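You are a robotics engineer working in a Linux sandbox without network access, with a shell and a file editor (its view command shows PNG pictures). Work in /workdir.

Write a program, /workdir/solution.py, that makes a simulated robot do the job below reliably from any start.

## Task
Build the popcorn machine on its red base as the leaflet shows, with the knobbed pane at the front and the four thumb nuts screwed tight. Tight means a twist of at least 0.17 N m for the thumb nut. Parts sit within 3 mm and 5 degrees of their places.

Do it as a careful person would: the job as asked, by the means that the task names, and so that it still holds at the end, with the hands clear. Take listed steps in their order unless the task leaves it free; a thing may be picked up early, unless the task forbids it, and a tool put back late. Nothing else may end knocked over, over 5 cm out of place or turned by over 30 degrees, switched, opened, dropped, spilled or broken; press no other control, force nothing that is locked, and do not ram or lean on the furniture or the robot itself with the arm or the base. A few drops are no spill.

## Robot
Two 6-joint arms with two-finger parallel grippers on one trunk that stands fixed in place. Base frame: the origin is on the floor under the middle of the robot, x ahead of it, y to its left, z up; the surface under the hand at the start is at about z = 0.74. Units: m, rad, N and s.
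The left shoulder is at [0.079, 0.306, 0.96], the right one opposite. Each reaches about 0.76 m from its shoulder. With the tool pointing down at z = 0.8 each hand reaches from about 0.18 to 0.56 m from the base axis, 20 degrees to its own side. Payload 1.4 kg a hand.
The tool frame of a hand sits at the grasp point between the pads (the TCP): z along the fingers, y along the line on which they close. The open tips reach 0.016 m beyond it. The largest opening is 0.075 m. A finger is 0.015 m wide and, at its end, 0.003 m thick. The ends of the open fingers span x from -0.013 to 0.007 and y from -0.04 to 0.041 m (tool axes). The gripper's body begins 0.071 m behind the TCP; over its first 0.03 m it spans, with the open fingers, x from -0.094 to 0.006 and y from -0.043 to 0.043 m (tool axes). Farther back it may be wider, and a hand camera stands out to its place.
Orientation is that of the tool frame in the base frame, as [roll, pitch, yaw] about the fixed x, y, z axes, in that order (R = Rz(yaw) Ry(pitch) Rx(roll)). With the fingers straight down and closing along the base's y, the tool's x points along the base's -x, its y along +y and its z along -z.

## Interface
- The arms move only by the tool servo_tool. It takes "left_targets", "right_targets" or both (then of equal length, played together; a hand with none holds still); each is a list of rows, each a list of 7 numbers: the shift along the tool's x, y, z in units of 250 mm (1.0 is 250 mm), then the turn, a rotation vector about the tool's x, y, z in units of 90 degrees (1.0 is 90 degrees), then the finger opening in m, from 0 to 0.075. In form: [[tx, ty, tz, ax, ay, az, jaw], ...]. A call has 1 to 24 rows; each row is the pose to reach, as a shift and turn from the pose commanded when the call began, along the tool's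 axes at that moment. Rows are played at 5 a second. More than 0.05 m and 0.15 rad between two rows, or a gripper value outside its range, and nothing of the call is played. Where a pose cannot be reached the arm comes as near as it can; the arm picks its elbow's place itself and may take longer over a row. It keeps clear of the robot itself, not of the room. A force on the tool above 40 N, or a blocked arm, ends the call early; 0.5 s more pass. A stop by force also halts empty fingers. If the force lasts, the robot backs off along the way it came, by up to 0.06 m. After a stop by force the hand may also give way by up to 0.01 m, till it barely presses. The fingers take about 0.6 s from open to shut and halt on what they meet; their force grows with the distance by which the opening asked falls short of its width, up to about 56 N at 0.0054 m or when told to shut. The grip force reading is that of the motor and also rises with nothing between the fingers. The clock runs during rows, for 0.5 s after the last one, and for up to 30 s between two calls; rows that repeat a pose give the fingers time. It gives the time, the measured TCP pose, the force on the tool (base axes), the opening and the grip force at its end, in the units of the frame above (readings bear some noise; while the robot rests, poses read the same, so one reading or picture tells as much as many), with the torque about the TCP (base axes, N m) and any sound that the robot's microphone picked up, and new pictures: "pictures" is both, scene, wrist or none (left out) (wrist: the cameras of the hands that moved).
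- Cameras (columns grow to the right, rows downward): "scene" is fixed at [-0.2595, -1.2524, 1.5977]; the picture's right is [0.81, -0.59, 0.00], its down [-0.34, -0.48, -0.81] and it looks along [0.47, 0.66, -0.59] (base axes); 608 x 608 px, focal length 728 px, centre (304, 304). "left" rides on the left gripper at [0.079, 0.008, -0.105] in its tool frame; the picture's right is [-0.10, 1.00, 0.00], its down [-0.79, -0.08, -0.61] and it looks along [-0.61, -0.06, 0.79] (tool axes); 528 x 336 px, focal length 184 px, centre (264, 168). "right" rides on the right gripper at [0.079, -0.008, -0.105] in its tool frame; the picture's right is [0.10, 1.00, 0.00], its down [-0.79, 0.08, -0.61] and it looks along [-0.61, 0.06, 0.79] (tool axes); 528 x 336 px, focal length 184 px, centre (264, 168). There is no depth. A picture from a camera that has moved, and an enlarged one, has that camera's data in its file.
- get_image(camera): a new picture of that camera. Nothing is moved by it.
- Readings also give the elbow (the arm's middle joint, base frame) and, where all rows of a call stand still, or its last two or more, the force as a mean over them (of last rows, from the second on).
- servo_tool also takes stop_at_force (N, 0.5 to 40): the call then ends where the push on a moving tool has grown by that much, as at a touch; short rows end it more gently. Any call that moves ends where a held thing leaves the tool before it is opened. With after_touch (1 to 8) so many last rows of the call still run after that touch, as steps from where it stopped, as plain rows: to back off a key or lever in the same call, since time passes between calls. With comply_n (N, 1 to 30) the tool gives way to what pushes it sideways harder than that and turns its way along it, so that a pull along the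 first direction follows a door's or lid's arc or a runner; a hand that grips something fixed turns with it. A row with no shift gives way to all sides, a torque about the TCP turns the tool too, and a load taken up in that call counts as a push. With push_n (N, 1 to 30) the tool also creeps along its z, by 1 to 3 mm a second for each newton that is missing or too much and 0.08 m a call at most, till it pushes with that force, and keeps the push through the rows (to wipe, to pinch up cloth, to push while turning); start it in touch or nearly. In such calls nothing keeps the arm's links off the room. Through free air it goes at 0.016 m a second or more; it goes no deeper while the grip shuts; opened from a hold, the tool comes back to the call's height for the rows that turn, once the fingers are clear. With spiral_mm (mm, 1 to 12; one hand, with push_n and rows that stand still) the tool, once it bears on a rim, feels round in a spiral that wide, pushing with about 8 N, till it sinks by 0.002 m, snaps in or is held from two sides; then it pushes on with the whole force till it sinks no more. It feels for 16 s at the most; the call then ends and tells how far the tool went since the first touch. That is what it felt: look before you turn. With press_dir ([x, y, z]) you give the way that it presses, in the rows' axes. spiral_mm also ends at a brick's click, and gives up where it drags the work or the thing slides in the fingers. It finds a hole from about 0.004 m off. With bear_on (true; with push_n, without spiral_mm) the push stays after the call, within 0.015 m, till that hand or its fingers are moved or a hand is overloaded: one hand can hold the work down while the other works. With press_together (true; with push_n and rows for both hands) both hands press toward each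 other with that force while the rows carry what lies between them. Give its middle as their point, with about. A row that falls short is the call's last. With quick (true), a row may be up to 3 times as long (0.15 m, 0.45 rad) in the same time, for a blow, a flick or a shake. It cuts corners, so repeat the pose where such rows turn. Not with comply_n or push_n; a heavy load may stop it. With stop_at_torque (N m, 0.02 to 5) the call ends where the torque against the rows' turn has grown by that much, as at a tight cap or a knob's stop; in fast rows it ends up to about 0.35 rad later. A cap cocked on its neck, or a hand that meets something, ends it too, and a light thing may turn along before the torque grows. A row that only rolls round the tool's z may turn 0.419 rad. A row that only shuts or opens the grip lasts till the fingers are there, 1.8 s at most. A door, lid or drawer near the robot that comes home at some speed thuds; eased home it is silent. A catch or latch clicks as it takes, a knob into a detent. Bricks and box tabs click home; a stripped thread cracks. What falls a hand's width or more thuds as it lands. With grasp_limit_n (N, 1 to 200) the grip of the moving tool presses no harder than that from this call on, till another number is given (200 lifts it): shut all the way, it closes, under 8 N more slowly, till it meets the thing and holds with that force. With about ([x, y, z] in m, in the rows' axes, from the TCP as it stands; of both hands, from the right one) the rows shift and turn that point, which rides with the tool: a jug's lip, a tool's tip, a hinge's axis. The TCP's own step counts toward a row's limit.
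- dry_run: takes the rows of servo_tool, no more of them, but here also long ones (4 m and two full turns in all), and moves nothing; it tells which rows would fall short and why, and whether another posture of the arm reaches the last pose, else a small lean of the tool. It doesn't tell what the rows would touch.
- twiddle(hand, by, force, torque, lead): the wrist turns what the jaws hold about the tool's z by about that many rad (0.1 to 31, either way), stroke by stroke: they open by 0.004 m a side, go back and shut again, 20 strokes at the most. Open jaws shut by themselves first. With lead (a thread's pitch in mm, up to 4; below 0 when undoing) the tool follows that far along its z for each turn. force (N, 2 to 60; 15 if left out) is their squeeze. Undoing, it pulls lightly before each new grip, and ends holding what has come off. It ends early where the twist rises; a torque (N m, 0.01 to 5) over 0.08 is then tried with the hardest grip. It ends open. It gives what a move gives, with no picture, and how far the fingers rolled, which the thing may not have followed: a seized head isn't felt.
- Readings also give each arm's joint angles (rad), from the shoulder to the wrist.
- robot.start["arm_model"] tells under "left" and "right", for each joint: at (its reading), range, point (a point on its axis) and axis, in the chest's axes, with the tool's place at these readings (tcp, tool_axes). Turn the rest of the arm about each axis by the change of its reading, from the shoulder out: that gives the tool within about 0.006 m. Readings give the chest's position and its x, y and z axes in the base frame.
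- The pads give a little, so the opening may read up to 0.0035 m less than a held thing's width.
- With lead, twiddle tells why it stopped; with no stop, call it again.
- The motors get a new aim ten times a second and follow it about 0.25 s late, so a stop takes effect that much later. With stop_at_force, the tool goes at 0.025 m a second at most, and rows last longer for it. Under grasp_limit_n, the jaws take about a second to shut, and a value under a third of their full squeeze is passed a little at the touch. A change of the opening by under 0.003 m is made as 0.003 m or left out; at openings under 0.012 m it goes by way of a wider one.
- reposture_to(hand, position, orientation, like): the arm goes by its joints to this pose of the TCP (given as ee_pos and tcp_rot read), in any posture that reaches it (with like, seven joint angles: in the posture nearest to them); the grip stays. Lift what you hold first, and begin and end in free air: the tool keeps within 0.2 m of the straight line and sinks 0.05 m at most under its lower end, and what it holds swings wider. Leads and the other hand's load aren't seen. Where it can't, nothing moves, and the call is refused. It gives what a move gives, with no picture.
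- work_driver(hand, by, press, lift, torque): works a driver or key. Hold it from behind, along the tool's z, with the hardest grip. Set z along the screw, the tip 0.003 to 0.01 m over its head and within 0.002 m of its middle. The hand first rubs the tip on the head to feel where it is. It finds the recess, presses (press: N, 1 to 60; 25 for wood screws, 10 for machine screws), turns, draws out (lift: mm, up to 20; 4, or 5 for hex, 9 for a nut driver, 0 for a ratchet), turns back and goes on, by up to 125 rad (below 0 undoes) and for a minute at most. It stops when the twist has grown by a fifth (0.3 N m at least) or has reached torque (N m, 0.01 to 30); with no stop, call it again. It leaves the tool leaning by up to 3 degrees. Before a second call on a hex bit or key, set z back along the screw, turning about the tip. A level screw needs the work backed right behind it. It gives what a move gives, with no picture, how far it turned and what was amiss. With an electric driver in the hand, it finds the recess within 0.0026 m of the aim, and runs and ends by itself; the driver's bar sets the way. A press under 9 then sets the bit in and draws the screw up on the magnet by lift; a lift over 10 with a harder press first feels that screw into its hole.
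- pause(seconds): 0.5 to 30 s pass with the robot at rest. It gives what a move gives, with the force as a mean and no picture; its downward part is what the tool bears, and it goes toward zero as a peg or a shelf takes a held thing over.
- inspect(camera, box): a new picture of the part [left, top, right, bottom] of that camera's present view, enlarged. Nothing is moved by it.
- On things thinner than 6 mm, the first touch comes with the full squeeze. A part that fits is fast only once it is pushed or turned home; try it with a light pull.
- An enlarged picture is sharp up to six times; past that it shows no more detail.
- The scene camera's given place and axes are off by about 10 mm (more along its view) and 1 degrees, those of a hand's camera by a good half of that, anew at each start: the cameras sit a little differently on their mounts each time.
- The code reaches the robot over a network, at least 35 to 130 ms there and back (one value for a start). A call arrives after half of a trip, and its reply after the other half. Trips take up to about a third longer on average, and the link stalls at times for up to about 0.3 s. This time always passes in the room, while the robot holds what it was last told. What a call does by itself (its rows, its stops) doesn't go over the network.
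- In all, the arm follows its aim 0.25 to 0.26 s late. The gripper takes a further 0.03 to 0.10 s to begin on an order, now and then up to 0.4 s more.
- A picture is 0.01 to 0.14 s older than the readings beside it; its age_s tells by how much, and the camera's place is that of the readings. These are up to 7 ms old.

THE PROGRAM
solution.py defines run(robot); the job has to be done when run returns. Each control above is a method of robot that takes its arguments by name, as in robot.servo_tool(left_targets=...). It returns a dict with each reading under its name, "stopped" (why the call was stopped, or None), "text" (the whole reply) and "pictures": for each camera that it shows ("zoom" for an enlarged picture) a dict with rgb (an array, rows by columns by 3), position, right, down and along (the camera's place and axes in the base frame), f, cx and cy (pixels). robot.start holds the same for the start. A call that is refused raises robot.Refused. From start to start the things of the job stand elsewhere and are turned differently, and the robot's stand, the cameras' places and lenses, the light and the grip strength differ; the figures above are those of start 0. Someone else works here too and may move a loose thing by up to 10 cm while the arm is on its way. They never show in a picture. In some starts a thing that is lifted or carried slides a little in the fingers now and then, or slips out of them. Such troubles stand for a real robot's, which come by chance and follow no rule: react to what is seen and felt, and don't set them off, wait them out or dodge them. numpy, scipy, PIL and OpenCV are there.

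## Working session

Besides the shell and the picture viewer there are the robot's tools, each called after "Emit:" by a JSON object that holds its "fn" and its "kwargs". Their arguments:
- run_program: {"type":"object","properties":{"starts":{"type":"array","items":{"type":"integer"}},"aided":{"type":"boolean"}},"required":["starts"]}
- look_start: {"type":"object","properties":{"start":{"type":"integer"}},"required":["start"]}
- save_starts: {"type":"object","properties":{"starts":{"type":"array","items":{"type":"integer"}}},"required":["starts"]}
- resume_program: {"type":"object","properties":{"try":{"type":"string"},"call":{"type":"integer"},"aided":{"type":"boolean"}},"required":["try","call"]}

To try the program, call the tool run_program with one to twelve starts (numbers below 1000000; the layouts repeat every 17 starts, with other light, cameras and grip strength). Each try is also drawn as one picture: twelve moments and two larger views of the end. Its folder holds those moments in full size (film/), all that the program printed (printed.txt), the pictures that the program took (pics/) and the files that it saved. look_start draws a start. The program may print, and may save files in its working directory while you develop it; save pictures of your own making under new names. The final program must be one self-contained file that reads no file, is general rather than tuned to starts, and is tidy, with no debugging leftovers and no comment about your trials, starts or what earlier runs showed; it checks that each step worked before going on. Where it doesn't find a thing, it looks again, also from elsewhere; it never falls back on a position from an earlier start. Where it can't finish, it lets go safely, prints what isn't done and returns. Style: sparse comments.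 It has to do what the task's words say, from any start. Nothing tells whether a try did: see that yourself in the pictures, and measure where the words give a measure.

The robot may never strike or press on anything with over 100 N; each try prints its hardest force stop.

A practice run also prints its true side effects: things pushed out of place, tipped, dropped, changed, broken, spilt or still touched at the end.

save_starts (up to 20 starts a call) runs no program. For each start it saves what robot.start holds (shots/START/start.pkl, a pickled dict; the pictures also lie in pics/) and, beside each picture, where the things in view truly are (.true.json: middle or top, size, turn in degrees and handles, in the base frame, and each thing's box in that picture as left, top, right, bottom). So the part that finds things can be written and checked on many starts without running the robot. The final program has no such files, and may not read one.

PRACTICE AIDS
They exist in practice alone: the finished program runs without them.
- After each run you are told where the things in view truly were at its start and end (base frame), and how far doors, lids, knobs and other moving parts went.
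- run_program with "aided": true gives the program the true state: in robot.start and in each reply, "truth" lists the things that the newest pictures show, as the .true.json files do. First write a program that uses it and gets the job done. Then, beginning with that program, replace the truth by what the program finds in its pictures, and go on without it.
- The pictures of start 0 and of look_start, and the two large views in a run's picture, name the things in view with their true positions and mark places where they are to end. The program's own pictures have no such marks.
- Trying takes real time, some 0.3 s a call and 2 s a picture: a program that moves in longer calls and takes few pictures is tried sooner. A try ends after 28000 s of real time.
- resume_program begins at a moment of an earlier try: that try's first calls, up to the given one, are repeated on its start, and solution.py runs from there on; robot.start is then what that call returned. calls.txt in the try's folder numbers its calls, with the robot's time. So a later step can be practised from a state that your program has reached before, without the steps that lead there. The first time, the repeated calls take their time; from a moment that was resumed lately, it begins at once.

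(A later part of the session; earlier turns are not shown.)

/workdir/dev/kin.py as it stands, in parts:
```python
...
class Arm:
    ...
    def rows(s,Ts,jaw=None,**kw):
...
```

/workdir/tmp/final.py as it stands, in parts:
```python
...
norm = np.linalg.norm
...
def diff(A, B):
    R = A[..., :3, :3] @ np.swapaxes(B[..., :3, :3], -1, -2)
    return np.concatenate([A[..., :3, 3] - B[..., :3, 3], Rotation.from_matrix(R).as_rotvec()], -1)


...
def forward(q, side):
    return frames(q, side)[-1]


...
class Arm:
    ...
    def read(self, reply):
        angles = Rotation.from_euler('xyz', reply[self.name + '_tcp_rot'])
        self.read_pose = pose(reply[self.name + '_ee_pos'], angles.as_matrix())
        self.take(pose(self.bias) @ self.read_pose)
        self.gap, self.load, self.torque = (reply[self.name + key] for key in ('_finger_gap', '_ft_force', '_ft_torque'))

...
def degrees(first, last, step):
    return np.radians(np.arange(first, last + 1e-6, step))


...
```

```bash
cd /workdir && cat src/10_geometry.py | sed -n 1,177p; cat dev/t70.py; python dev/t70.py 035_start42 776 800
```

```text
"""Builds the popcorn machine with two arms, guided by the hand cameras."""
import functools
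import itertools

import cv2
import numpy as np
from scipy.linalg import block_diag
from scipy.optimize import least_squares
from scipy.spatial.distance import cdist
from scipy.spatial.transform import Rotation

MM = 1e-3
PI = np.pi
X, Y, Z = np.eye(3)
CORNERS = np.array([(1, 1), (-1, 1), (-1, -1), (1, -1)])
norm = np.linalg.norm


class Trouble(Exception):
    """A step did not work; the caller may try again."""


class Lost(Trouble):
    """A thing is not where it was thought to be."""

    def __init__(self, thing):
        super().__init__('the %s is not where it was' % thing.name)
        self.thing = thing


# ---------------------------------------------------------------- poses

def turn(axis, angle):
    angle = np.asarray(angle, float)
    i, j = (axis + 1) % 3, (axis + 2) % 3
    R = np.zeros(angle.shape + (3, 3))
    R[..., axis, axis] = 1
    R[..., i, i] = R[..., j, j] = np.cos(angle)
    R[..., j, i] = np.sin(angle)
    R[..., i, j] = -np.sin(angle)
    return R


def pose(p=(0, 0, 0), R=np.eye(3)):
    p = np.asarray(p, float)
    T = np.zeros(np.broadcast_shapes(p.shape[:-1], R.shape[:-2]) + (4, 4))
    T[..., :3, :3], T[..., :3, 3], T[..., 3, 3] = R, p, 1
    return T


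def upright(p, yaw=0.0):
    return pose(p, turn(2, yaw))


def inv(T):
    R = np.swapaxes(T[..., :3, :3], -1, -2)
    return pose(-(R @ T[..., :3, 3:])[..., 0], R)


def apply(T, points):
    points = np.asarray(points, float)
    if points.ndim == 1:
        return T[..., :3, :3] @ points + T[..., :3, 3]
    return points @ np.swapaxes(T[..., :3, :3], -1, -2) + T[..., None, :3, 3]


def matrix(vector):
    return Rotation.from_rotvec(vector).as_matrix()


def nudge(T, d):
    """T shifted by d[:3] and turned about its own origin by d[3:], in outer axes."""
    d = np.asarray(d, float)
    return pose(T[..., :3, 3] + d[..., :3], matrix(d[..., 3:]) @ T[..., :3, :3])


def diff(A, B):
    R = A[..., :3, :3] @ np.swapaxes(B[..., :3, :3], -1, -2)
    return np.concatenate([A[..., :3, 3] - B[..., :3, 3], Rotation.from_matrix(R).as_rotvec()], -1)


def between(A, B, count):
    return nudge(A, np.linspace(0, 1, count + 1)[1:, None] * diff(B, A))


def about(point, vector):
    R = matrix(vector)
    return pose(point - R @ point, R)


def lever(offset):
    """Takes a small shift and turn about one point to the same about a point this far from it."""
    return np.block([[np.eye(3), np.cross(offset, np.eye(3))], [np.zeros((3, 3)), np.eye(3)]])


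def yaw_of(T):
    return np.arctan2(T[..., 1, 0] - T[..., 0, 1], T[..., 0, 0] + T[..., 1, 1])


def wrap(angle, period=2 * PI):
    return (angle + period / 2) % period - period / 2


def unit(v):
    return v / np.maximum(norm(v, axis=-1, keepdims=True), 1e-12)


def grid(*axes):
    return np.array(list(itertools.product(*axes)), float).T


def tool(p, heading=0.0, pitch=0.0, roll=0.0):
    """Tool pose: fingers down, then pitched towards the heading and rolled."""
    return pose(p, turn(2, heading) @ turn(1, PI - np.asarray(pitch)) @ turn(2, roll))


# ---------------------------------------------------------------- kinematics

AXES = (2, 1, 1, 1, 0, 2)
LINKS = np.array([(0, 0, 0), (20, 0, 0), (0, 0, 264), (-60, 0, 245), (0, 0, 74), (0, 0, 0)]) * MM
TIP = np.array([44, 0, 166.3]) * MM
LOW = np.array([-2.583, -1.536, 0.035, -1.536, -1.536, -2.059])
HIGH = np.array([2.583, 2.059, 3.054, 1.536, 1.536, 2.059])
MASSES = ((1, 1.3, (0, 0, .13)), (2, 1.0, (-.05, 0, .13)), (3, .45, (0, 0, .05)), (5, 1.0, (0, 0, .08)))


def shoulder(side):
    return np.array([0.06, 0.3 * side, 0.96])


def frames(q, side):
    T, out = pose(shoulder(side)), []
    for j in range(6):
        T = T @ pose(LINKS[j], turn(AXES[j], q[..., j]))
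        out.append(T)
    return out + [T @ pose(TIP)]


def forward(q, side):
    return frames(q, side)[-1]


def inverse(T, side):
    """Joint angles for tool poses, and how far they stay inside the arm's range."""
    wrist = apply(T, -TIP) - shoulder(side)
    q1 = np.arctan2(wrist[..., 1], wrist[..., 0])
    M = turn(2, -q1) @ T[..., :3, :3]
    q5 = -np.arcsin(np.clip(M[..., 1, 2], -1, 1))
    q6 = np.arctan2(M[..., 1, 0], M[..., 1, 1])
    pitch = np.arctan2(M[..., 0, 2], M[..., 2, 2]) % (2 * PI)
    r = np.hypot(wrist[..., 0], wrist[..., 1]) - LINKS[1, 0] - LINKS[4, 2] * np.sin(pitch)
    z = wrist[..., 2] - LINKS[4, 2] * np.cos(pitch)
    a, b, d = LINKS[2, 2], norm(LINKS[3]), np.hypot(r, z)
    bend = np.arccos(np.clip((d * d - a * a - b * b) / (2 * a * b), -1, 1))
    q2 = np.arctan2(r, z) - np.arctan2(b * np.sin(bend), a + b * np.cos(bend))
    q3 = bend + np.arctan2(-LINKS[3, 0], LINKS[3, 2])
    q = np.stack([q1, q2, q3, pitch - q2 - q3, q5, q6], -1)
    return q, np.minimum(np.minimum(q - LOW, HIGH - q).min(-1), (a + b - d) * 8)


def jacobian(q, side):
    F = frames(q, side)
    axes = np.stack([F[j][..., :3, AXES[j]] for j in range(6)], -2)
    levers = np.stack([F[6][..., :3, 3] - F[j][..., :3, 3] for j in range(6)], -2)
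    return np.concatenate([np.cross(axes, levers), axes], -1)


def weight_torque(q, side):
    F, torque = frames(q, side), np.zeros(q.shape)
    for link, mass, centre in MASSES:
        p = apply(F[link], centre)
        for j in range(link + 1):
            moment = np.cross(p - F[j][..., :3, 3], -9.81 * mass * Z)
            torque[..., j] += (moment * F[j][..., :3, AXES[j]]).sum(-1)
    return torque


import sys
exec(open('/workdir/dev/fake.py').read())
np.set_printoptions(precision=1,suppress=True,linewidth=220)
run,a,b=sys.argv[1],int(sys.argv[2]),int(sys.argv[3])
f=open(glob.glob('/workdir/runs/%s/sends.pkl'%run)[0],'rb')
while True:
    try: n,side,who,a0,q0,aims,q,sag,held,ins=pickle.load(f)
    except EOFError: break
    if a<=n<=b:
        T=forward(q,side);A=forward(aims[-1].astype(float),side)
        print(n,side,who[:3],held,'tcp',T[:3,3]*1000,'z',(T[:3,2]*100).round(),'y',(T[:3,1]*100).round(),'aim-q',diff(A,T)*1000,'q',np.degrees(q).round())
777 1 ['glide', 'travel', 'grasp'] None tcp [578.1 119.2 879.2] z [ -1. -93. -36.] y [100.  -2.   1.] aim-q [  1.3   2.    8.3 -18.6 -21.4   9.1] q [-5. 64. 45. 61. 69. 80.]
778 1 ['steer', 'line', 'reach'] None tcp [580.1 121.6 887.5] z [ -1. -94. -35.] y [100.  -2.   2.] aim-q [  0.1   1.9   5.  -17.6 -12.4  16.1] q [-4. 64. 43. 63. 69. 81.]
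779 1 ['steer', 'line', 'reach'] None tcp [586.2  83.2 890.1] z [  1. -95. -32.] y [100.  -1.   8.] aim-q [ -1.1  -1.1   4.   -1.4 -13.1  11.4] q [-8. 59. 54. 43. 69. 69.]
780 1 ['steer', 'line', 'reach'] None tcp [581.   86.3 880.5] z [  1. -94. -33.] y [100.  -1.   5.] aim-q [ 1.2  3.  -5.4 -1.2  6.8 16.7] q [-8. 59. 56. 42. 69. 69.]
781 1 ['steer', 'line', 'reach'] None tcp [583.5  84.3 882.1] z [  1. -94. -33.] y [100.  -1.   6.] aim-q [ -2.1   0.8  -6.3 -11.5  22.3   8.8] q [-8. 60. 55. 43. 69. 69.]
782 1 ['steer', 'line', 'reach'] None tcp [583.9  85.7 880.8] z [  1. -94. -33.] y [100.  -1.   6.] aim-q [ -6.5   3.3 -12.5  -7.9  36.4  10.8] q [-8. 60. 54. 43. 69. 70.]
784 1 ['steer', 'line', 'back_off'] None tcp [594.8 110.7 907.2] z [  3. -94. -33.] y [99. -1. 12.] aim-q [ -2.7   4.4  -5.8 -14.   10.3   6.4] q [-5. 61. 47. 53. 69. 77.]
785 1 ['glide', 'travel', 'view'] None tcp [537.5  47.6 949.7] z [ 59. -24. -77.] y [44. 90.  6.] aim-q [ -4.7   0.8 -11.1   0.3  16.9   9.5] q [-29.  35.  72.  34.  -5.  -1.]
787 1 ['glide', 'travel', 'grasp'] None tcp [591.9 130.  921.1] z [  5. -88. -48.] y [99. -0. 10.] aim-q [ -0.9   6.2 -11.2   4.7  12.5   9.7] q [-5. 62. 36. 68. 60. 80.]
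788 1 ['steer', 'line', 'reach'] None tcp [591.5 133.5 905.3] z [  3. -87. -49.] y [100.  -1.   8.] aim-q [-2.2  6.5 -4.8  0.6  6.8 15.6] q [-5. 65. 34. 70. 60. 81.]
789 1 ['steer', 'line', 'reach'] None tcp [590.5 135.5 910.9] z [  3. -87. -49.] y [100.  -1.   9.] aim-q [-1.9  6.6  4.6 -0.8 -8.2 16.8] q [-5. 64. 33. 71. 60. 82.]
790 1 ['steer', 'line', 'reach'] None tcp [592.1 136.7 912.1] z [  4. -87. -49.] y [100.  -1.   9.] aim-q [-2.5  5.7  3.6 -3.4  0.1 16. ] q [-4. 64. 34. 70. 60. 82.]
792 1 ['glide', 'travel', 'view'] None tcp [555.7  37.9 931.7] z [ 53. -18. -83.] y [44. 89.  9.] aim-q [-5.7 -0.6  0.9 -7.1  0.1 16.1] q [-30.  47.  54.  46.  -6.  -0.]
795 1 ['glide', 'travel', 'grasp'] None tcp [595.5 141.8 899.8] z [  3. -94. -34.] y [100.  -1.  10.] aim-q [ -5.6  -0.8   1.2 -17.6  10.8   5.1] q [-2. 67. 35. 68. 70. 86.]
796 1 ['steer', 'line', 'reach'] None tcp [592.6 142.4 896.3] z [  2. -94. -34.] y [100.  -1.   8.] aim-q [ -3.3   1.    9.5 -14.   -9.4   7.3] q [-2. 67. 37. 68. 70. 86.]
797 1 ['steer', 'line', 'reach'] None tcp [590.2 141.6 905.6] z [  2. -94. -34.] y [100.  -1.   9.] aim-q [-5.  -3.4  1.9 -8.7  4.4  1.7] q [-2. 66. 36. 70. 70. 87.]
799 1 ['glide', 'travel', 'view'] None tcp [517.7  23.3 930. ] z [ 66.  -6. -75.] y [50. 78. 38.] aim-q [ 1.6 -0.3 -2.1 -8.1 -3.4  6.5] q [-38.  37.  74.  32. -21.   9.]
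```

```bash
cd /workdir && ls runs/035_start42 | head -80; grep -n HELD runs/035_*/log.txt | cut -c1-220
```

```text
after_0.jpg
after_1.jpg
after_10.jpg
after_11.jpg
after_12.jpg
after_13.jpg
after_14.jpg
after_15.jpg
after_16.jpg
after_17.jpg
after_18.jpg
after_19.jpg
after_2.jpg
after_3.jpg
after_4.jpg
after_5.jpg
after_6.jpg
after_7.jpg
after_8.jpg
after_9.jpg
calls.txt
cp_0.pkl
cp_1.pkl
cp_10.pkl
cp_11.pkl
cp_12.pkl
cp_13.pkl
cp_14.pkl
cp_15.pkl
cp_16.pkl
cp_17.pkl
cp_18.pkl
cp_19.pkl
cp_2.pkl
cp_3.pkl
cp_4.pkl
cp_5.pkl
cp_6.pkl
cp_7.pkl
cp_8.pkl
cp_9.pkl
cp_drag.pkl
cp_learn.pkl
cp_trouble_0217.pkl
cp_trouble_0281.pkl
cp_trouble_0783.pkl
cp_trouble_0791.pkl
cp_trouble_0798.pkl
cp_trouble_0805.pkl
cp_trouble_0814.pkl
cp_trouble_0823.pkl
cp_trouble_0829.pkl
cp_trouble_0835.pkl
cp_trouble_1412.pkl
film
film.png
fits
log.txt
lost_1375.png
lost_1380.png
lost_1415.png
lost_220.png
lost_225.png
lost_287.png
lost_292.png
pics
posture_1385.png
posture_1419.png
printed.txt
sends.pkl
solution.py
tipped_1385.jpg
trouble_0216.jpg
trouble_0280.jpg
trouble_0782.jpg
trouble_0790.jpg
trouble_0797.jpg
trouble_0804.jpg
trouble_0813.jpg
trouble_0822.jpg
runs/035_start39/log.txt:708:[876]   HELD [  6.2   2.    9.2   3.4 -23.5   1.7] [  0.1  -3.8  35.  -10.6   5.7   0.5] [  3.1 -11.7  -3.1   3.1  -3.8   2.3] 2
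runs/035_start42/log.txt:646:[782]   HELD [-4.9  0.5 -5.4  1.2 24.   1.8] [  1.1 -16.4  35.  -50.1   2.9 -25.3] [  6.6  -7.6  68.  -48.3  10.2 -24.4] 3
runs/035_start42/log.txt:653:[790]   HELD [-11.1   1.1 -15.3   3.   61.6  -1.9] [  4.2 -45.   35.  -62.6   6.2 -16.9] [ 10.7 -51.9  88.1 -46.5   2.2 -11.7] 2
runs/035_start42/log.txt:660:[797]   HELD [ -9.    0.3 -17.1   0.1  57.4   2.3] [ -0.1 -45.   35.  -62.7   6.4 -25.9] [ -5.2 -53.6 102.2 -67.2   7.7 -24.1] 1
runs/035_start42/log.txt:667:[804]   HELD [-12.7   3.3 -14.5   7.7  64.6   0.7] [  0.4 -42.3  35.  -63.6   6.3 -12.8] [  3.8 -43.9  73.4 -42.2  12.3  -8.9] 2
runs/035_start42/log.txt:674:[813]   HELD [-3.8  1.  -8.6  0.2 25.1  2.8] [  3.1 -45.   35.  -46.8   9.2 -21.8] [ 10.4 -53.4  69.  -48.2   9.7 -17.2] 3
runs/035_start42/log.txt:681:[822]   HELD [-7.5  0.1 -8.2  2.  33.  -2.1] [  0.8 -41.3  35.  -52.5   6.8 -20.7] [  5.9 -28.4  71.7 -40.    5.8  -9.7] 2
runs/035_start42/log.txt:688:[828]   HELD [ -9.3   2.  -16.6   4.   47.7   0.1] [  0.8 -45.   35.  -58.1   9.1 -17.8] [  9.1 -56.1 103.5 -60.7  12.8  -4.7] 1
runs/035_start42/log.txt:695:[834]   HELD [-10.    0.7 -19.4   0.5  53.3   2. ] [  0.  -40.6  35.  -54.4   6.2 -21.2] [  1.  -42.7  98.5 -62.3   1.3 -16. ] 1
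runs/035_start45/log.txt:525:[665]   HELD [ -2.9  -3.8 -10.  -10.1  18.8  -2.3] [ 0.3  2.7 -8.5  3.6 -0.9 -0.1] [-3.3  6.2  6.8  2.  -1.3 -3.4] 2
runs/035_start45/log.txt:618:[764]   HELD [ -1.7  -0.7 -13.7  -9.3  16.6  -2.1] [ -0.1 -16.4   5.8 -24.7  -0.5  12.3] [ -5.4   8.9  12.7 -27.2   1.3  -8.1] 2
runs/035_start48/log.txt:297:[428]   HELD [  5.7  -6.4   6.5 -24.  -15.    2.1] [  7.3  16.5 -35.   19.3  11.2 -19.6] [ 16.2  17.2 -66.   19.2  16.8 -10.6] 2
runs/035_start48/log.txt:303:[436]   HELD [  4.8  -4.9   6.  -20.2  -9.1   4.7] [  8.2  11.7 -35.   14.3  12.9 -19.8] [ 12.6  23.3 -62.9  12.5  21.6 -13.7] 3
runs/035_start48/log.txt:309:[443]   HELD [  6.4  -7.8   9.2 -28.6 -17.8   0.7] [  7.9  18.9 -35.   27.2   9.1 -23.7] [ 16.3  30.3 -74.5  31.5  15.7 -14.1] 2
runs/035_start48/log.txt:315:[451]   HELD [  3.4  -5.3   3.4 -18.9  -7.9  -1.3] [ 10.    7.6 -35.   15.3  11.9 -21.3] [ 16.8  22.5 -58.4  13.8  22.2 -20.1] 3
runs/035_start48/log.txt:321:[458]   HELD [  6.   -6.8   9.4 -29.3 -16.5  -0.4] [  7.1  20.7 -35.   27.5   8.8 -21. ] [ 16.5  29.2 -69.8  23.8  16.7  -9.7] 2
runs/035_start48/log.txt:327:[466]   HELD [  4.4  -6.4   6.2 -21.8 -10.8  -1.1] [  7.1  15.3 -35.   19.8  14.5 -20.6] [ 15.   29.4 -67.8  24.   10.  -17.3] 3
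runs/035_start48/log.txt:333:[473]   HELD [  5.8  -6.6   9.  -29.5 -13.3   2. ] [  8.7  18.7 -35.   24.   13.4 -19.2] [ 13.3   4.1 -70.3  15.9  12.7 -25.9] 2
runs/035_start48/log.txt:339:[481]   HELD [  3.6  -6.    6.5 -20.4 -10.2  -2.1] [  6.4  14.  -35.   14.7  12.8 -22.9] [ 12.4  26.3 -66.3  21.1   9.6 -21.1] 3
runs/035_start48/log.txt:344:[487]   HELD [ -4.4   0.6 -13.5   8.   32.8   1.4] [  0.9  37.1  25.5 -35.7   8.3 -24.8] [ -5.8  75.4  44.4 -45.4  13.2 -27.1] 2
runs/035_start48/log.txt:348:[494]   HELD [ -3.3  -0.9 -13.5   5.9  36.2   0.5] [  1.3  37.6  24.9 -41.8   8.2 -25. ] [ -1.7  83.2  32.5 -44.7   3.3 -36.8] 2
```

View /workdir/runs/035_start42/trouble_0790.jpg

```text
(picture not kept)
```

```bash
cd /workdir && sed -n 776,800p runs/035_start42/calls.txt | cut -c1-260; cat dev/harness.py | head -120
```

```text
776 1196.2 s inspect
777 1200.8 s servo_tool
778 1201.8 s servo_tool
779 1203.4 s servo_tool
780 1204.7 s servo_tool
781 1205.8 s servo_tool
782 1206.8 s servo_tool
783 1206.9 s get_image
784 1208.3 s servo_tool
785 1213.4 s servo_tool
786 1213.5 s inspect
787 1218.1 s servo_tool
788 1219.7 s servo_tool
789 1220.9 s servo_tool
790 1222.1 s servo_tool
791 1222.2 s get_image
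792 1227.5 s servo_tool
793 1227.5 s inspect
794 1234.0 s servo_tool
795 1235.2 s servo_tool
796 1236.4 s servo_tool
797 1237.6 s servo_tool
798 1237.7 s get_image
799 1243.8 s servo_tool
800 1243.9 s inspect


# ================================================================ development harness (not part of the program)
import pickle,os,time,sys,traceback
np.set_printoptions(precision=1,suppress=True,linewidth=220)
_log=open('log.txt','w',buffering=1)
def log(*a): print('[%d]'%Spy.n,*a,file=_log)
T0=time.time()
class Spy:
    n=0
    def __init__(s,r): s.r=r;s.start=r.start;s.Refused=r.Refused;s.last=r.start
    def __getattr__(s,name):
        def call(**kw):
            Spy.n+=1
            if time.time()-T0>LIMIT*60: raise TimeoutError('wall limit')
            try: out=getattr(s.r,name)(**kw)
            except s.Refused as e: log('REFUSED',name,e);raise
            odd={k:v for k,v in out.items() if v is not None and not k.startswith(('left_','right_','chest')) and 'joints allow' not in k and 'it has an f' not in k+str(v) and k not in('text','time','pictures','truth') and k not in('camera','stops so far','taken') and not k.startswith('stopped in')}
            if odd: log('  !',name,str(odd)[:300])
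            if 'right_ee_pos' in out: s.last=out
            return out
        return call
os.makedirs('fits',exist_ok=True);FITS=dict(on=True,k=0)
def seen(views,T,prior,score):
    import types;thing=types.SimpleNamespace(name=next((n for n,k in KINDS.items() if k.shape is views[0][0]),'frame')+'/'+views[0][1].arm.name[0])
    FITS['k']+=1;name='%04d_%d'%(Spy.n,FITS['k']);ims=[]
    log('   fit',name,thing.name,'%.2f'%score,'%.2f'%colour_match(views[0],T),diff(T,prior)*1000)
    if not FITS['on']: return
    for shape,p,screens in views:
        im=p.rgb.copy()
        for u,v in edge_points(shape,T,p,screens,6)[1]: cv2.circle(im,(int(u*16),int(v*16)),9,(0,255,255),-1,cv2.LINE_AA,4)
        ims.append(im[::-1,::-1,::-1])
    cv2.imwrite('fits/%s.jpg'%name,np.hstack(ims))
    pickle.dump((thing.name,T,prior,score,[(p.rgb,p.f,p.centre,p.T,p.tool,p.jaw,p.arm.grey,[(s.solids,s.opaque,T,g) for s,T,g in sc]) for _,p,sc in views]),open('fits/%s.pkl'%name,'wb'))
def save(job,tag):
    def ref(c): return None if c is None else ('arm',c.name) if isinstance(c,Arm) else ('thing',job.things.index(c))
    things=[dict({k:v for k,v in vars(t).items() if k not in('shape','kind','carrier')},carrier=ref(t.carrier),shape=None if t.kind else vars(t.shape)) for t in job.things]
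    arms={a.name:dict({k:v for k,v in vars(a).items() if k not in('robot','held')},held=ref(a.held)) for a in(job.left,job.right)}
    rest={k:v for k,v in vars(job).items() if k not in('things','left','right','body','base','robot','mates')}
    pickle.dump((Spy.n,things,arms,rest,job.left.robot.start),open('cp_%s.pkl'%tag,'wb'));log('CHECKPOINT',tag,'time %.0f'%job.left.robot.last['time'])
def restore(cls,robot,path):
    n,things,arms,rest,start=pickle.load(open(path,'rb'));Spy.n=n;robot.start=start;job=cls(robot);vars(job).update(rest)
    for d in things:
        t=Thing(d['name'],None,None);vars(t).update(d);job.things.append(t)
        if d['shape'] is None: t.kind=KINDS[t.name];t.shape=t.kind.shape
        else: t.kind=None;t.shape=Shape();vars(t.shape).update(d['shape'])
    def deref(c): return c and(getattr(job,c[1]) if c[0]=='arm' else job.things[c[1]])
    for t in job.things: t.carrier=deref(t.carrier)
    for k,d in arms.items(): a=getattr(job,k);vars(a).update(d);a.held=deref(a.held)
    job.base=job.named('base')[0];return job
TN={'popcorn machine base':'base','steel pan':'pan','heater ring':'heater','popping pot':'pot','brass stirrer':'stirrer','popping pot lid':'lid','corner post':'post','serving pane':'knobbed pane','machine roof':'roof','popcorn sign':'sign','kernel cup':'cup','thumb nut':'nut'}
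def truth(robot,cameras=('scene',),raw=False):
    out=[]
    for c in cameras: out+=robot.get_image(camera=c).get('truth') or []
    if raw: log(out)
    return out
def shot(name,*pics): cv2.imwrite(name+'.png',np.hstack([p.rgb[::-1,::-1,::-1] for p in pics]))
def guarded(path,body):
    def run(robot):
        robot=Spy(robot);job=restore(Job,robot,'/workdir/runs/'+path) if path else Job(robot)
        try: body(job,robot)
        except Exception: log(traceback.format_exc())
    return run
def scene(robot,name):
    r=robot.get_image(camera='scene');cv2.imwrite('%s.jpg'%name,r['pictures']['scene']['rgb'][...,::-1]);return r.get('truth') or []
def where_from(job):
    tb=traceback.extract_tb(sys.exc_info()[2]);scene(job.left.robot,'trouble_%04d'%Spy.n);save(job,'trouble_%04d'%Spy.n)
    return '>'.join(f.name for f in tb)+':%d'%tb[-1].lineno
_rec=open('sends.pkl','wb');_send=Arm.send
def send(s,aims,jaw=None,**o):
    a0,q0=s.aim,s.q
    try: return _send(s,aims,jaw,**o)
    finally:
        f=sys._getframe(1);pickle.dump((Spy.n,s.side,[x.f_code.co_name for x in(f,f.f_back,f.f_back.f_back)],a0,q0,np.float32(aims),s.q,s.sag,s.held and s.held.name,s.in_step),_rec);_rec.flush()
Arm.send=send
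```

```bash
cd /workdir; grep -n "in_step\|resync\|\.sag" src/*.py | cut -c1-200
```

```text
src/40_arm.py:23:        self.aim, self.first, self.in_step = self.q, self.q, False
src/40_arm.py:24:        self.sag = np.zeros(6)
src/40_arm.py:89:    def resync(self):
src/40_arm.py:99:        self.aim, self.in_step = q, not reply['stopped']
src/40_arm.py:110:        if not self.in_step:
src/40_arm.py:111:            self.resync()
src/40_arm.py:124:                self.aim, self.in_step = self.q + self.sag, False
src/40_arm.py:126:                thing, self.held, self.sag = self.held, None, 0 * self.sag
src/40_arm.py:137:        for goal in np.asarray(path) + self.sag:
src/40_arm.py:154:            aims.append(q + self.sag + way * DEADBAND + self.levers(q, at) @ push / STIFFNESS)
src/40_arm.py:163:        sag = self.sag
src/40_arm.py:168:            self.sag = (self.sag + miss ** 3 / (miss ** 2 + 0.005 ** 2)).clip(-SAG, SAG)
src/40_arm.py:172:            log('  HELD', diff(goal, self.pose()) * 1000, self.sag * 1000, (self.aim - self.q) * 1000, attempt)
src/40_arm.py:173:            self.sag = sag
src/40_arm.py:179:        return np.linalg.lstsq(self.levers(self.q, at) * weight[:, None], (self.aim - self.q - self.sag) / DEADBAND, rcond=None)[0]
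src/74_handling.py:192:        arm.held, arm.sag = None, 0 * arm.sag
```

```bash
cd /workdir && cat > dev/t90.py <<'E'
import sys
exec(open('/workdir/dev/fake.py').read())
np.set_printoptions(precision=1,suppress=True,linewidth=220)
run,side,a,b=sys.argv[1],int(sys.argv[2]),int(sys.argv[3]),int(sys.argv[4])
f=open(glob.glob('/workdir/runs/%s/sends.pkl'%run)[0],'rb')
while True:
    try: n,s,who,a0,q0,aims,q,sag,held,ins=pickle.load(f)
    except EOFError: break
    if a<=n<=b and s==side:
        T=forward(q,s);A=forward(aims[-1].astype(float),s)
        print(n,who[0][:5],who[2][:7].ljust(7),str(held)[:4],'q',np.degrees(q).round().astype(int),'aim-q',((aims[-1]-q)*1000).round().astype(int),'sag',(sag*1000).round().astype(int),'d',(diff(A,T)*1000).round().astype(int),'' if ins else 'OUT')
E
python dev/t90.py 035_start42 1 690 800; echo; python dev/t90.py 035_start48 1 380 445
```

```text
715 glide rest    None q [ 58 -22 105  67   0   0] aim-q [ 19 -12   6  24  -3  -4] sag [0 0 0 0 0 0] d [ -8  -4  -1 -15  10  24] 
729 glide view    None q [-49  20  83  26  35  67] aim-q [-14   9 -11  -3   0 -10] sag [0 0 0 0 0 0] d [-5 -6  0 -3  5 -9] 
772 glide rest    None q [ 58 -22 105  67   0   0] aim-q [ 20 -12  12  14  -4  -2] sag [0 0 0 0 0 0] d [ -8  -2  -2 -10  10  24] 
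775 glide view    None q [-30  30  90  17   0  23] aim-q [  0   6   8 -16   0  -4] sag [0 0 0 0 0 0] d [ 0 -1 -4 -4  0  3] 
777 glide grasp   None q [-5 64 45 61 69 80] aim-q [  7 -39  55 -52  16 -15] sag [0 0 0 0 0 0] d [  1   2   8 -19 -21   9] 
778 steer reach   None q [-4 64 43 63 69 81] aim-q [  6 -52  93 -89  15 -37] sag [0 0 0 0 0 0] d [  0   2   5 -18 -12  16] 
779 steer reach   None q [-8 59 54 43 69 69] aim-q [ -3 -41  69 -75  -7 -36] sag [  0 -39  35 -80   6 -28] d [ -1  -1   4  -1 -13  11] 
780 steer reach   None q [-8 59 56 42 69 69] aim-q [  6  -6  36 -52  -2 -30] sag [  0 -31  35 -71   2 -28] d [ 1  3 -5 -1  7 17] 
781 steer reach   None q [-8 60 55 43 69 69] aim-q [  3  -2  36 -42  11 -30] sag [  0 -19  31 -59   2 -28] d [ -2   1  -6 -12  22   9] 
782 steer reach   None q [-8 60 54 43 69 70] aim-q [  7  -8  68 -48  10 -24] sag [  1 -16  35 -50   3 -25] d [ -7   3 -12  -8  36  11] 
784 steer back_of None q [-5 61 47 53 69 77] aim-q [ 10 -13  56 -36  15  -3] sag [  0 -39  35 -80   6 -28] d [ -3   4  -6 -14  10   6] 
785 glide view    None q [-29  35  72  34  -5  -1] aim-q [ -2  -2  39 -21  -1 -14] sag [  0 -39  35 -80   6 -28] d [ -5   1 -11   0  17  10] 
787 glide grasp   None q [-5 62 36 68 60 80] aim-q [ 11  -7  54 -31  -3   3] sag [  0 -39  35 -80   6 -28] d [ -1   6 -11   5  12  10] 
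788 steer reach   None q [-5 65 34 70 60 81] aim-q [ 12 -40  95 -55  -1  -8] sag [  0 -39  35 -80   6 -28] d [-2  7 -5  1  7 16] 
789 steer reach   None q [-5 64 33 71 60 82] aim-q [ 12 -61 102 -57  -1 -10] sag [  4 -45  35 -63   6 -17] d [-2  7  5 -1 -8 17] 
790 steer reach   None q [-4 64 34 70 60 82] aim-q [ 11 -52  88 -47   2 -12] sag [  4 -45  35 -63   6 -17] d [-3  6  4 -3  0 16] 
792 glide view    None q [-30  47  54  46  -6   0] aim-q [ -6 -28  47 -19  -7 -22] sag [  0 -39  35 -80   6 -28] d [-6 -1  1 -7  0 16] 
795 glide grasp   None q [-2 67 35 68 70 86] aim-q [  1 -53 110 -65  17 -20] sag [  0 -39  35 -80   6 -28] d [ -6  -1   1 -18  11   5] 
796 steer reach   None q [-2 67 37 68 70 86] aim-q [  4 -62  93 -55  13 -16] sag [  0 -39  35 -80   6 -28] d [ -3   1  10 -14  -9   7] 
797 steer reach   None q [-2 66 36 70 70 87] aim-q [ -5 -54 102 -67   8 -24] sag [  0 -45  35 -63   6 -26] d [-5 -3  2 -9  4  2] 
799 glide view    None q [-38  37  74  32 -21   9] aim-q [  2   3   5 -13   1  -7] sag [  0 -39  35 -80   6 -28] d [ 2  0 -2 -8 -3  7] 

409 glide rest    None q [ 58 -21 104  67   1   0] aim-q [ 10 -15  25  23 -16  -6] sag [0 0 0 0 0 0] d [-10  -6  -6 -22  26  24] 
412 glide grasp   None q [-15  18  94  49  -4 -12] aim-q [ 13  20   7  -6  13 -17] sag [0 0 0 0 0 0] d [  0   2  -9 -12  24  25] 
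413 steer reach   None q [-15  18  95  48  -3 -12] aim-q [  9  23   0   1  12 -24] sag [0 0 0 0 0 0] d [ -1   1  -9 -13  27  28] 
414 steer reach   None q [-15  19  95  49  -3 -13] aim-q [ 11  17 -12   9  17 -29] sag [  1  10  -5   4   3 -16] d [  1   0  -3 -21  18  33] 
416 steer reach   None q [-14  18  96  48  -3 -11] aim-q [  7  -2  -4   6  15 -22] sag [  3   7  -5   4   8 -19] d [  0  -1   2 -21   4  23] 
417 steer reach   None q [-13  23  98  41  -3 -11] aim-q [  5  24  -4   4  16 -35] sag [  3   8  -9  10   8 -27] d [ -2  -2  -8 -20  28  34] 
419 steer reach   None q [-13  26  98  39  -3 -11] aim-q [  1  19   3  -3  12 -27] sag [  2  10  -9  10   8 -27] d [ -2  -2  -8 -15  22  23] 
420 grip pick    None q [-13  26  98  39  -3 -11] aim-q [  4  20   2  -1  15 -26] sag [  2   9  -7   5   8 -27] d [ -2  -2  -8 -17  24  23] 
421 steer reach   post q [-13  23  93  47  -3 -11] aim-q [  2  -9 -28  14   9 -28] sag [  2   9  -7   5   8 -27] d [  5  -3  11 -23 -19  27] 
422 steer reach   post q [-13  23  92  48  -3 -12] aim-q [  3 -12 -24   7  15 -30] sag [  2   6 -19   6   8 -27] d [  5  -4  11 -29 -23  26] 
424 glide set_dow post q [-60  32  79  50  -2  -9] aim-q [  9  25 -38  -2  18  -9] sag [  2   3 -18   4   8 -25] d [  6  -8   0 -23   9  12] 
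426 steer reach   post q [-60  34  85  43  -1  -8] aim-q [ 12  30 -54  14  20 -12] sag [  2   3 -18   4   8 -25] d [  7  -8   2 -20  14  17] 
427 steer reach   post q [-60  35  84  44  -1  -8] aim-q [ 15  29 -74  27  19 -10] sag [  4  16 -35  19  11 -22] d [ 10 -10   7 -26   9  19] 
428 steer reach   post q [-59  35  83  44  -1  -8] aim-q [ 16  17 -66  19  17 -11] sag [  7  16 -35  19  11 -20] d [ 11 -10  10 -35   1  21] 
430 steer back_of post q [-60  33  82  49  -1  -8] aim-q [ 10   1 -76  29  12 -23] sag [  2   3 -18   4   8 -25] d [  8 -12  20 -49  -8  28] 
431 glide set_dow post q [-58  31  84  48   4   6] aim-q [ 17  -3 -48  10  19 -12] sag [  2   3 -18   4   8 -25] d [  9  -8  15 -46  -3  22] 
433 steer reach   post q [-58  32  88  43   4   7] aim-q [ 16  21 -35  -3  19 -10] sag [  2   3 -18   4   8 -25] d [  8  -6   1 -24  10  19] 
434 steer reach   post q [-58  32  88  42   4   7] aim-q [ 15  25 -70  16  21 -14] sag [  8   7 -35   4  11 -20] d [ 11 -11   9 -36   6  21] 
435 steer reach   post q [-58  32  88  42   5   7] aim-q [ 14  26 -65  21  20 -26] sag [  8  11 -35  14  13 -20] d [  8 -10   7 -28  14  33] 
436 steer reach   post q [-58  32  88  43   5   7] aim-q [ 13  23 -63  13  22 -14] sag [  8  12 -35  14  13 -20] d [  9 -11   7 -35   7  19] 
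438 steer back_of post q [-58  30  86  48   4   7] aim-q [  8  -1 -69  25  10 -27] sag [  2   3 -18   4   8 -25] d [  8 -11  19 -46  -8  31] 
439 glide set_dow post q [-58  32  80  49   1  -2] aim-q [ 11  31 -79  30   8 -25] sag [  2   3 -18   4   8 -25] d [  9  -9   8 -22   4  31] 
441 steer reach   post q [-58  35  82  45   1  -2] aim-q [ 13  28 -61  12  15 -29] sag [  2   3 -18   4   8 -25] d [  9 -10   5 -30   9  36] 
442 steer reach   post q [-58  35  82  45   1  -2] aim-q [ 16  33 -78  35  11 -14] sag [  5  14 -35  16   8 -24] d [ 10  -7   6 -16   8  26] 
443 steer reach   post q [-58  36  82  46   1  -2] aim-q [ 16  30 -74  31  16 -14] sag [  8  19 -35  27   9 -24] d [ 10  -8   7 -21  10  25] 
445 steer back_of post q [-58  34  80  51   1  -2] aim-q [ 10   2 -79  34  12 -23] sag [  2   3 -18   4   8 -25] d [  8 -11  20 -46  -7  29] 
```

```bash
cd /workdir && for r in 42 48; do echo == $r; python dev/t90.py 035_start$r 1 0 840 | grep -E "rest|OUT" | cut -c1-170 | head -40; done; grep -c reposture runs/035_start4[28]/calls.txt;  grep reposture runs/035_start4[28]/calls.txt | head -20
```

```text
== 42
2 glide rest    None q [ 59 -22 105  69   0   1] aim-q [ -7  -8  15 -12   0 -17] sag [0 0 0 0 0 0] d [  2  -1  -2   1 -10   8] 
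21 glide rest    None q [ 58 -22 105  68   0   0] aim-q [ 10  -4   4 -10   7  -3] sag [0 0 0 0 0 0] d [  0   2   0   4 -12   9] 
65 glide rest    None q [ 58 -22 105  67   0  -1] aim-q [ 14 -11   7  15   5  13] sag [0 0 0 0 0 0] d [-5 -3 -1 -8  7  1] 
126 glide rest    None q [ 59 -22 107  67   0   0] aim-q [  5  -3 -22  19  -4  -6] sag [0 0 0 0 0 0] d [-2 -1  6  5 -2 13] 
171 glide rest    None q [ 58 -22 106  67   0   0] aim-q [12 -9  3 14 -2  3] sag [0 0 0 0 0 0] d [-5 -2  0 -5  7 11] 
211 glide rest    None q [ 59 -22 106  67   0   1] aim-q [  1  -4   1  11  -7 -12] sag [0 0 0 0 0 0] d [-2 -2  0 -7  5 15] 
228 glide rest    None q [ 59 -21 104  68   0   0] aim-q [  7 -18  21   2  -2   7] sag [0 0 0 0 0 0] d [-5 -3 -3 -1  7  2] 
267 glide rest    None q [ 58 -22 105  68   0  -1] aim-q [23 -6 14  2  4 10] sag [0 0 0 0 0 0] d [-6  0 -3 -8  7 12] 
295 glide rest    None q [ 58 -21 105  67   0   0] aim-q [ 15 -14  18  10   4   6] sag [0 0 0 0 0 0] d [ -6  -4  -3 -12   6   8] 
329 glide rest    None q [ 58 -22 106  67   0   1] aim-q [17 -4  0 22 -5 -9] sag [0 0 0 0 0 0] d [ -7  -2  -1 -16  10  27] 
441 glide rest    None q [ 57 -21 104  67   0  -1] aim-q [ 35 -23  31   8   4  22] sag [0 0 0 0 0 0] d [-12  -3  -6 -10  15  14] 
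466 glide rest    None q [ 58 -21 104  67   0   0] aim-q [ 19 -21  25  14   3   6] sag [0 0 0 0 0 0] d [ -8  -5  -5 -15  10  12] 
507 glide rest    None q [ 58 -21 106  67   0   1] aim-q [ 11 -15  -4  16  -3 -10] sag [0 0 0 0 0 0] d [-5 -3  3  1 -3 22] 
530 glide rest    None q [ 57 -21 104  67  -1  -1] aim-q [ 31 -23  25  10  14  22] sag [0 0 0 0 0 0] d [-10  -4  -4 -12   6   5] 
578 glide rest    None q [ 57 -22 105  67   0  -1] aim-q [ 28 -11  10  17   2  14] sag [0 0 0 0 0 0] d [ -9  -2  -2 -11  12  15] 
603 glide rest    None q [ 58 -21 104  67   0   0] aim-q [ 26 -24  26  10   8   9] sag [0 0 0 0 0 0] d [ -9  -4  -4 -12   4  15] 
645 glide rest    None q [ 58 -22 105  67   0   0] aim-q [ 21 -10  10  17  -2  -4] sag [0 0 0 0 0 0] d [ -8  -3  -2 -15   9  25] 
715 glide rest    None q [ 58 -22 105  67   0   0] aim-q [ 19 -12   6  24  -3  -4] sag [0 0 0 0 0 0] d [ -8  -4  -1 -15  10  24] 
772 glide rest    None q [ 58 -22 105  67   0   0] aim-q [ 20 -12  12  14  -4  -2] sag [0 0 0 0 0 0] d [ -8  -2  -2 -10  10  24] 
837 glide rest    None q [ 58 -24 107  64   1  -1] aim-q [ 18 -10  14  -4  -5  -5] sag [  0 -39  35 -80   6 -28] d [-5  1 -2  1  1 25] 
== 48
2 glide rest    None q [ 58 -22 105  68  -1   0] aim-q [13 -5  5 -8 10 -5] sag [0 0 0 0 0 0] d [  0   1   0   1 -14  13] 
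21 glide rest    None q [ 59 -22 105  69   0   0] aim-q [  7  -6  15 -13   6   9] sag [0 0 0 0 0 0] d [-1  1 -2  4 -3 -3] 
66 glide rest    None q [ 59 -22 105  68   0  -1] aim-q [ 7 -9 16  5  8 14] sag [0 0 0 0 0 0] d [ -3  -3  -3 -10   6  -8] 
130 glide rest    None q [ 59 -22 105  68   1   1] aim-q [  4  -6  13   5  -9 -11] sag [0 0 0 0 0 0] d [-4 -2 -3 -9  9 19] 
166 glide rest    None q [ 59 -22 105  67   1   1] aim-q [ -3 -11  16  18 -16 -22] sag [0 0 0 0 0 0] d [ -5  -6  -4 -18  14  23] 
219 glide rest    None q [ 59 -22 105  67   1   1] aim-q [  8 -12   5  23 -17 -21] sag [0 0 0 0 0 0] d [ -7  -4  -1 -11  12  35] 
255 glide rest    None q [ 58 -21 104  66   1   1] aim-q [ 12 -24  25  29 -14 -22] sag [0 0 0 0 0 0] d [-10  -9  -5 -25  17  38] 
288 glide rest    None q [ 58 -21 104  67   1   1] aim-q [ 13 -20  26  22 -10 -18] sag [0 0 0 0 0 0] d [ -9  -7  -6 -24  15  34] 
328 glide rest    None q [ 58 -21 104  67   1   0] aim-q [ 16 -15  22  23 -15  -4] sag [0 0 0 0 0 0] d [-10  -5  -6 -21  25  27] 
409 glide rest    None q [ 58 -21 104  67   1   0] aim-q [ 10 -15  25  23 -16  -6] sag [0 0 0 0 0 0] d [-10  -6  -6 -22  26  24] 
497 steer put_bac post q [-13  22  97  39  -3 -11] aim-q [ -1  47  59 -97  11 -25] sag [  2   3 -18   4   8 -25] d [  0  -3 -31 -17  12  19] OUT
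501 glide rest    None q [ 59 -22 105  67   0   0] aim-q [ 3 -9  8  9  5  8] sag [0 0 0 0 0 0] d [-2 -3 -1 -7  3 -6] 
runs/035_start42/calls.txt:7
runs/035_start48/calls.txt:5
runs/035_start42/calls.txt:1 0.8 s reposture_to
runs/035_start42/calls.txt:3 4.5 s reposture_to
runs/035_start42/calls.txt:282 418.0 s reposture_to
runs/035_start42/calls.txt:1043 1767.2 s reposture_to
runs/035_start42/calls.txt:1169 2079.3 s reposture_to
runs/035_start42/calls.txt:1324 2430.3 s reposture_to
runs/035_start42/calls.txt:1521 2883.7 s reposture_to
runs/035_start48/calls.txt:1 0.8 s reposture_to
runs/035_start48/calls.txt:3 4.4 s reposture_to
runs/035_start48/calls.txt:143 216.8 s reposture_to
runs/035_start48/calls.txt:177 272.1 s reposture_to
runs/035_start48/calls.txt:498 707.8 s reposture_to
```

```bash
cd /workdir && cat > dev/t91.py <<'E'
import sys
exec(open('/workdir/dev/fake.py').read())
np.set_printoptions(precision=1,suppress=True,linewidth=220)
for run in sorted(glob.glob('/workdir/runs/%s_*'%sys.argv[1])):
    f=open(run+'/sends.pkl','rb');rows={1:[],-1:[]};cnt={1:0,-1:0}
    while True:
        try: n,s,who,a0,q0,aims,q,sag,held,ins=pickle.load(f)
        except EOFError: break
        cnt[s]+=1
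        if not ins: cnt[s]=0
        if who[0]=='glide' and not held and ins: rows[s].append((n,cnt[s],who[2],diff(forward(aims[-1].astype(float),s),forward(q,s))*1000))
    print(run[-11:])
    for s in (1,-1):
        R=rows[s];out=[]
        for lo in range(0,2000,250):
            m=[r for r in R if lo<=r[0]<lo+250]
            if m:
                d=np.median([r[3] for r in m],0);out.append('%3d:%2.0f/%2.0f'%(np.median([r[1] for r in m]),norm(d[:3]),norm(d[3:])))
        print('  ',s,' '.join(out))
E
python dev/t91.py 035; for r in 36 41 55; do echo == $r; python dev/t90.py 035_start$r 1 0 1800 | grep -E "rest|OUT" | cut -c1-170 | awk 'NR%5==0' | sed 's/q \[.*sag/sag/'; done
```

```text
035_start34
   1  14: 2/ 5  31: 4/ 4  56: 4/ 8  65: 4/10  70: 5/16  74: 6/22  78: 5/29
   -1  14: 1/ 5 143: 5/ 8 260: 5/ 2 344: 3/ 6  36: 4/ 7  54: 3/ 3  54: 4/ 3
035_start36
   1  15: 2/ 5  32: 3/ 8  55: 2/ 7  66: 3/ 7  72: 6/10  77: 8/20  82: 4/20
   -1  16: 1/ 3 140: 4/10 267: 3/ 5 376: 4/ 7  23: 4/ 8  42: 2/ 3  44: 1/10
035_start39
   1  16: 1/ 6  37: 3/ 9  91: 3/ 8 131: 3/10 156: 2/ 8 164: 5/11 170: 6/12 173: 7/13
   -1  14: 1/ 3 179: 2/ 2 236: 3/ 2 312: 3/ 6 619: 3/15 743: 4/ 6  28: 2/ 9
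035_start40
   1  15: 1/ 3  53: 3/ 7 100: 3/ 6 134: 2/ 8 140: 4/11 143: 6/16 148: 6/ 8
   -1  14: 1/ 4 149: 4/ 8 256: 5/ 6 342: 6/10  28: 7/ 6  40: 5/12  43: 3/10
035_start41
   1  15: 2/ 8  30: 3/15  52: 4/ 3 108: 3/ 9 139: 4/ 8 146: 5/11 151: 8/13 158: 9/20
   -1  14: 2/ 6  33: 4/11 166: 4/12 248: 4/ 4 313: 3/ 3  31: 4/ 6  26: 5/ 9  44: 1/ 7
035_start42
   1  15: 2/ 6  33: 8/17  80: 6/17 128: 4/17 152:11/29 182:12/29 190: 8/37
   -1  16: 0/ 5  42: 3/ 8 141: 5/ 7 223: 3/ 6  34: 2/ 7  40: 3/ 6  47: 5/ 9
035_start45
   1  15: 1/ 8  45: 3/ 8  94: 2/ 3 122: 3/10 129: 6/11 133: 8/14 137: 8/16
   -1  14: 1/ 3 152: 7/10 259: 6/ 8 321: 4/ 1 237: 3/ 5  39: 2/ 9  67: 2/ 6
035_start46
   1  14: 3/ 5  39: 3/ 9  84: 3/ 6 101: 4/ 7 137: 4/ 7 144: 7/ 8 149: 7/18 156: 8/17
   -1  14: 0/ 5 155: 4/ 9 227: 4/ 4 399: 5/ 8 448: 6/ 9  23: 4/ 7  40: 6/ 9  35: 4/ 5
035_start48
   1  14: 2/ 8  30: 9/37   3: 4/10
   -1  10: 1/ 1  80: 2/10
035_start50
   1  13: 1/ 4  30: 5/ 9  96: 1/10 117: 4/ 8 135: 4/ 8 166: 3/10 175: 4/12 206: 7/20
   -1  16: 1/ 5 179: 4/ 6 254: 5/16 339: 2/ 5 549: 3/ 1 588: 2/ 4  11: 3/ 5  32: 1/11
035_start54
   1  14: 1/ 6  32: 3/ 7  70: 5/ 9  79: 2/ 9  85: 6/14  88:10/18  91:11/16
   -1  14: 1/ 5 150: 5/ 6 234: 4/ 8 356: 5/ 7  31: 4/10  37: 3/ 6  45: 4/ 5
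035_start55
   1  16: 2/ 6  37: 3/13  61: 4/16  96: 6/17
   -1  15: 1/ 2  26: 1/ 7 100: 4/ 4 164: 3/ 8
== 36
149 glide rest    None sag [0 0 0 0 0 0] d [ 0  0  8 10 -1 -4] 
371 glide rest    None sag [0 0 0 0 0 0] d [-6  0 -3 -9  8 13] 
596 glide rest    None sag [0 0 0 0 0 0] d [-5  0 -2 -7  8 13] 
855 glide rest    None sag [0 0 0 0 0 0] d [-2 -1  6 12 -6 -3] 
1328 glide rest    None sag [0 0 0 0 0 0] d [ -9  -5  -2 -18  10  10] 
== 41
167 glide rest    None sag [0 0 0 0 0 0] d [ -6   1  -3 -10   5  16] 
537 glide rest    None sag [0 0 0 0 0 0] d [ -5  -3  -5 -13   6  17] 
717 glide rest    None sag [0 0 0 0 0 0] d [-3 -4 -1 -9  7 -3] 
929 glide rest    None sag [0 0 0 0 0 0] d [ -1  -2  -3 -10   7   9] 
1169 glide rest    None sag [0 0 0 0 0 0] d [-4  0 -2 -7  5 12] 
1636 glide rest    None sag [0 0 0 0 0 0] d [-6  1 -1  7  8  0] 
== 55
170 glide rest    None sag [0 0 0 0 0 0] d [-8  0 -6 -6 13  7] 
314 glide rest    None sag [0 0 0 0 0 0] d [-4 -2 -3 -8  4 15] 
485 glide rest    None sag [0 0 0 0 0 0] d [-2 -2  4  2 -4 21] 
713 glide rest    None sag [0 0 0 0 0 0] d [-5 -1  0 -1  4 22] 
```

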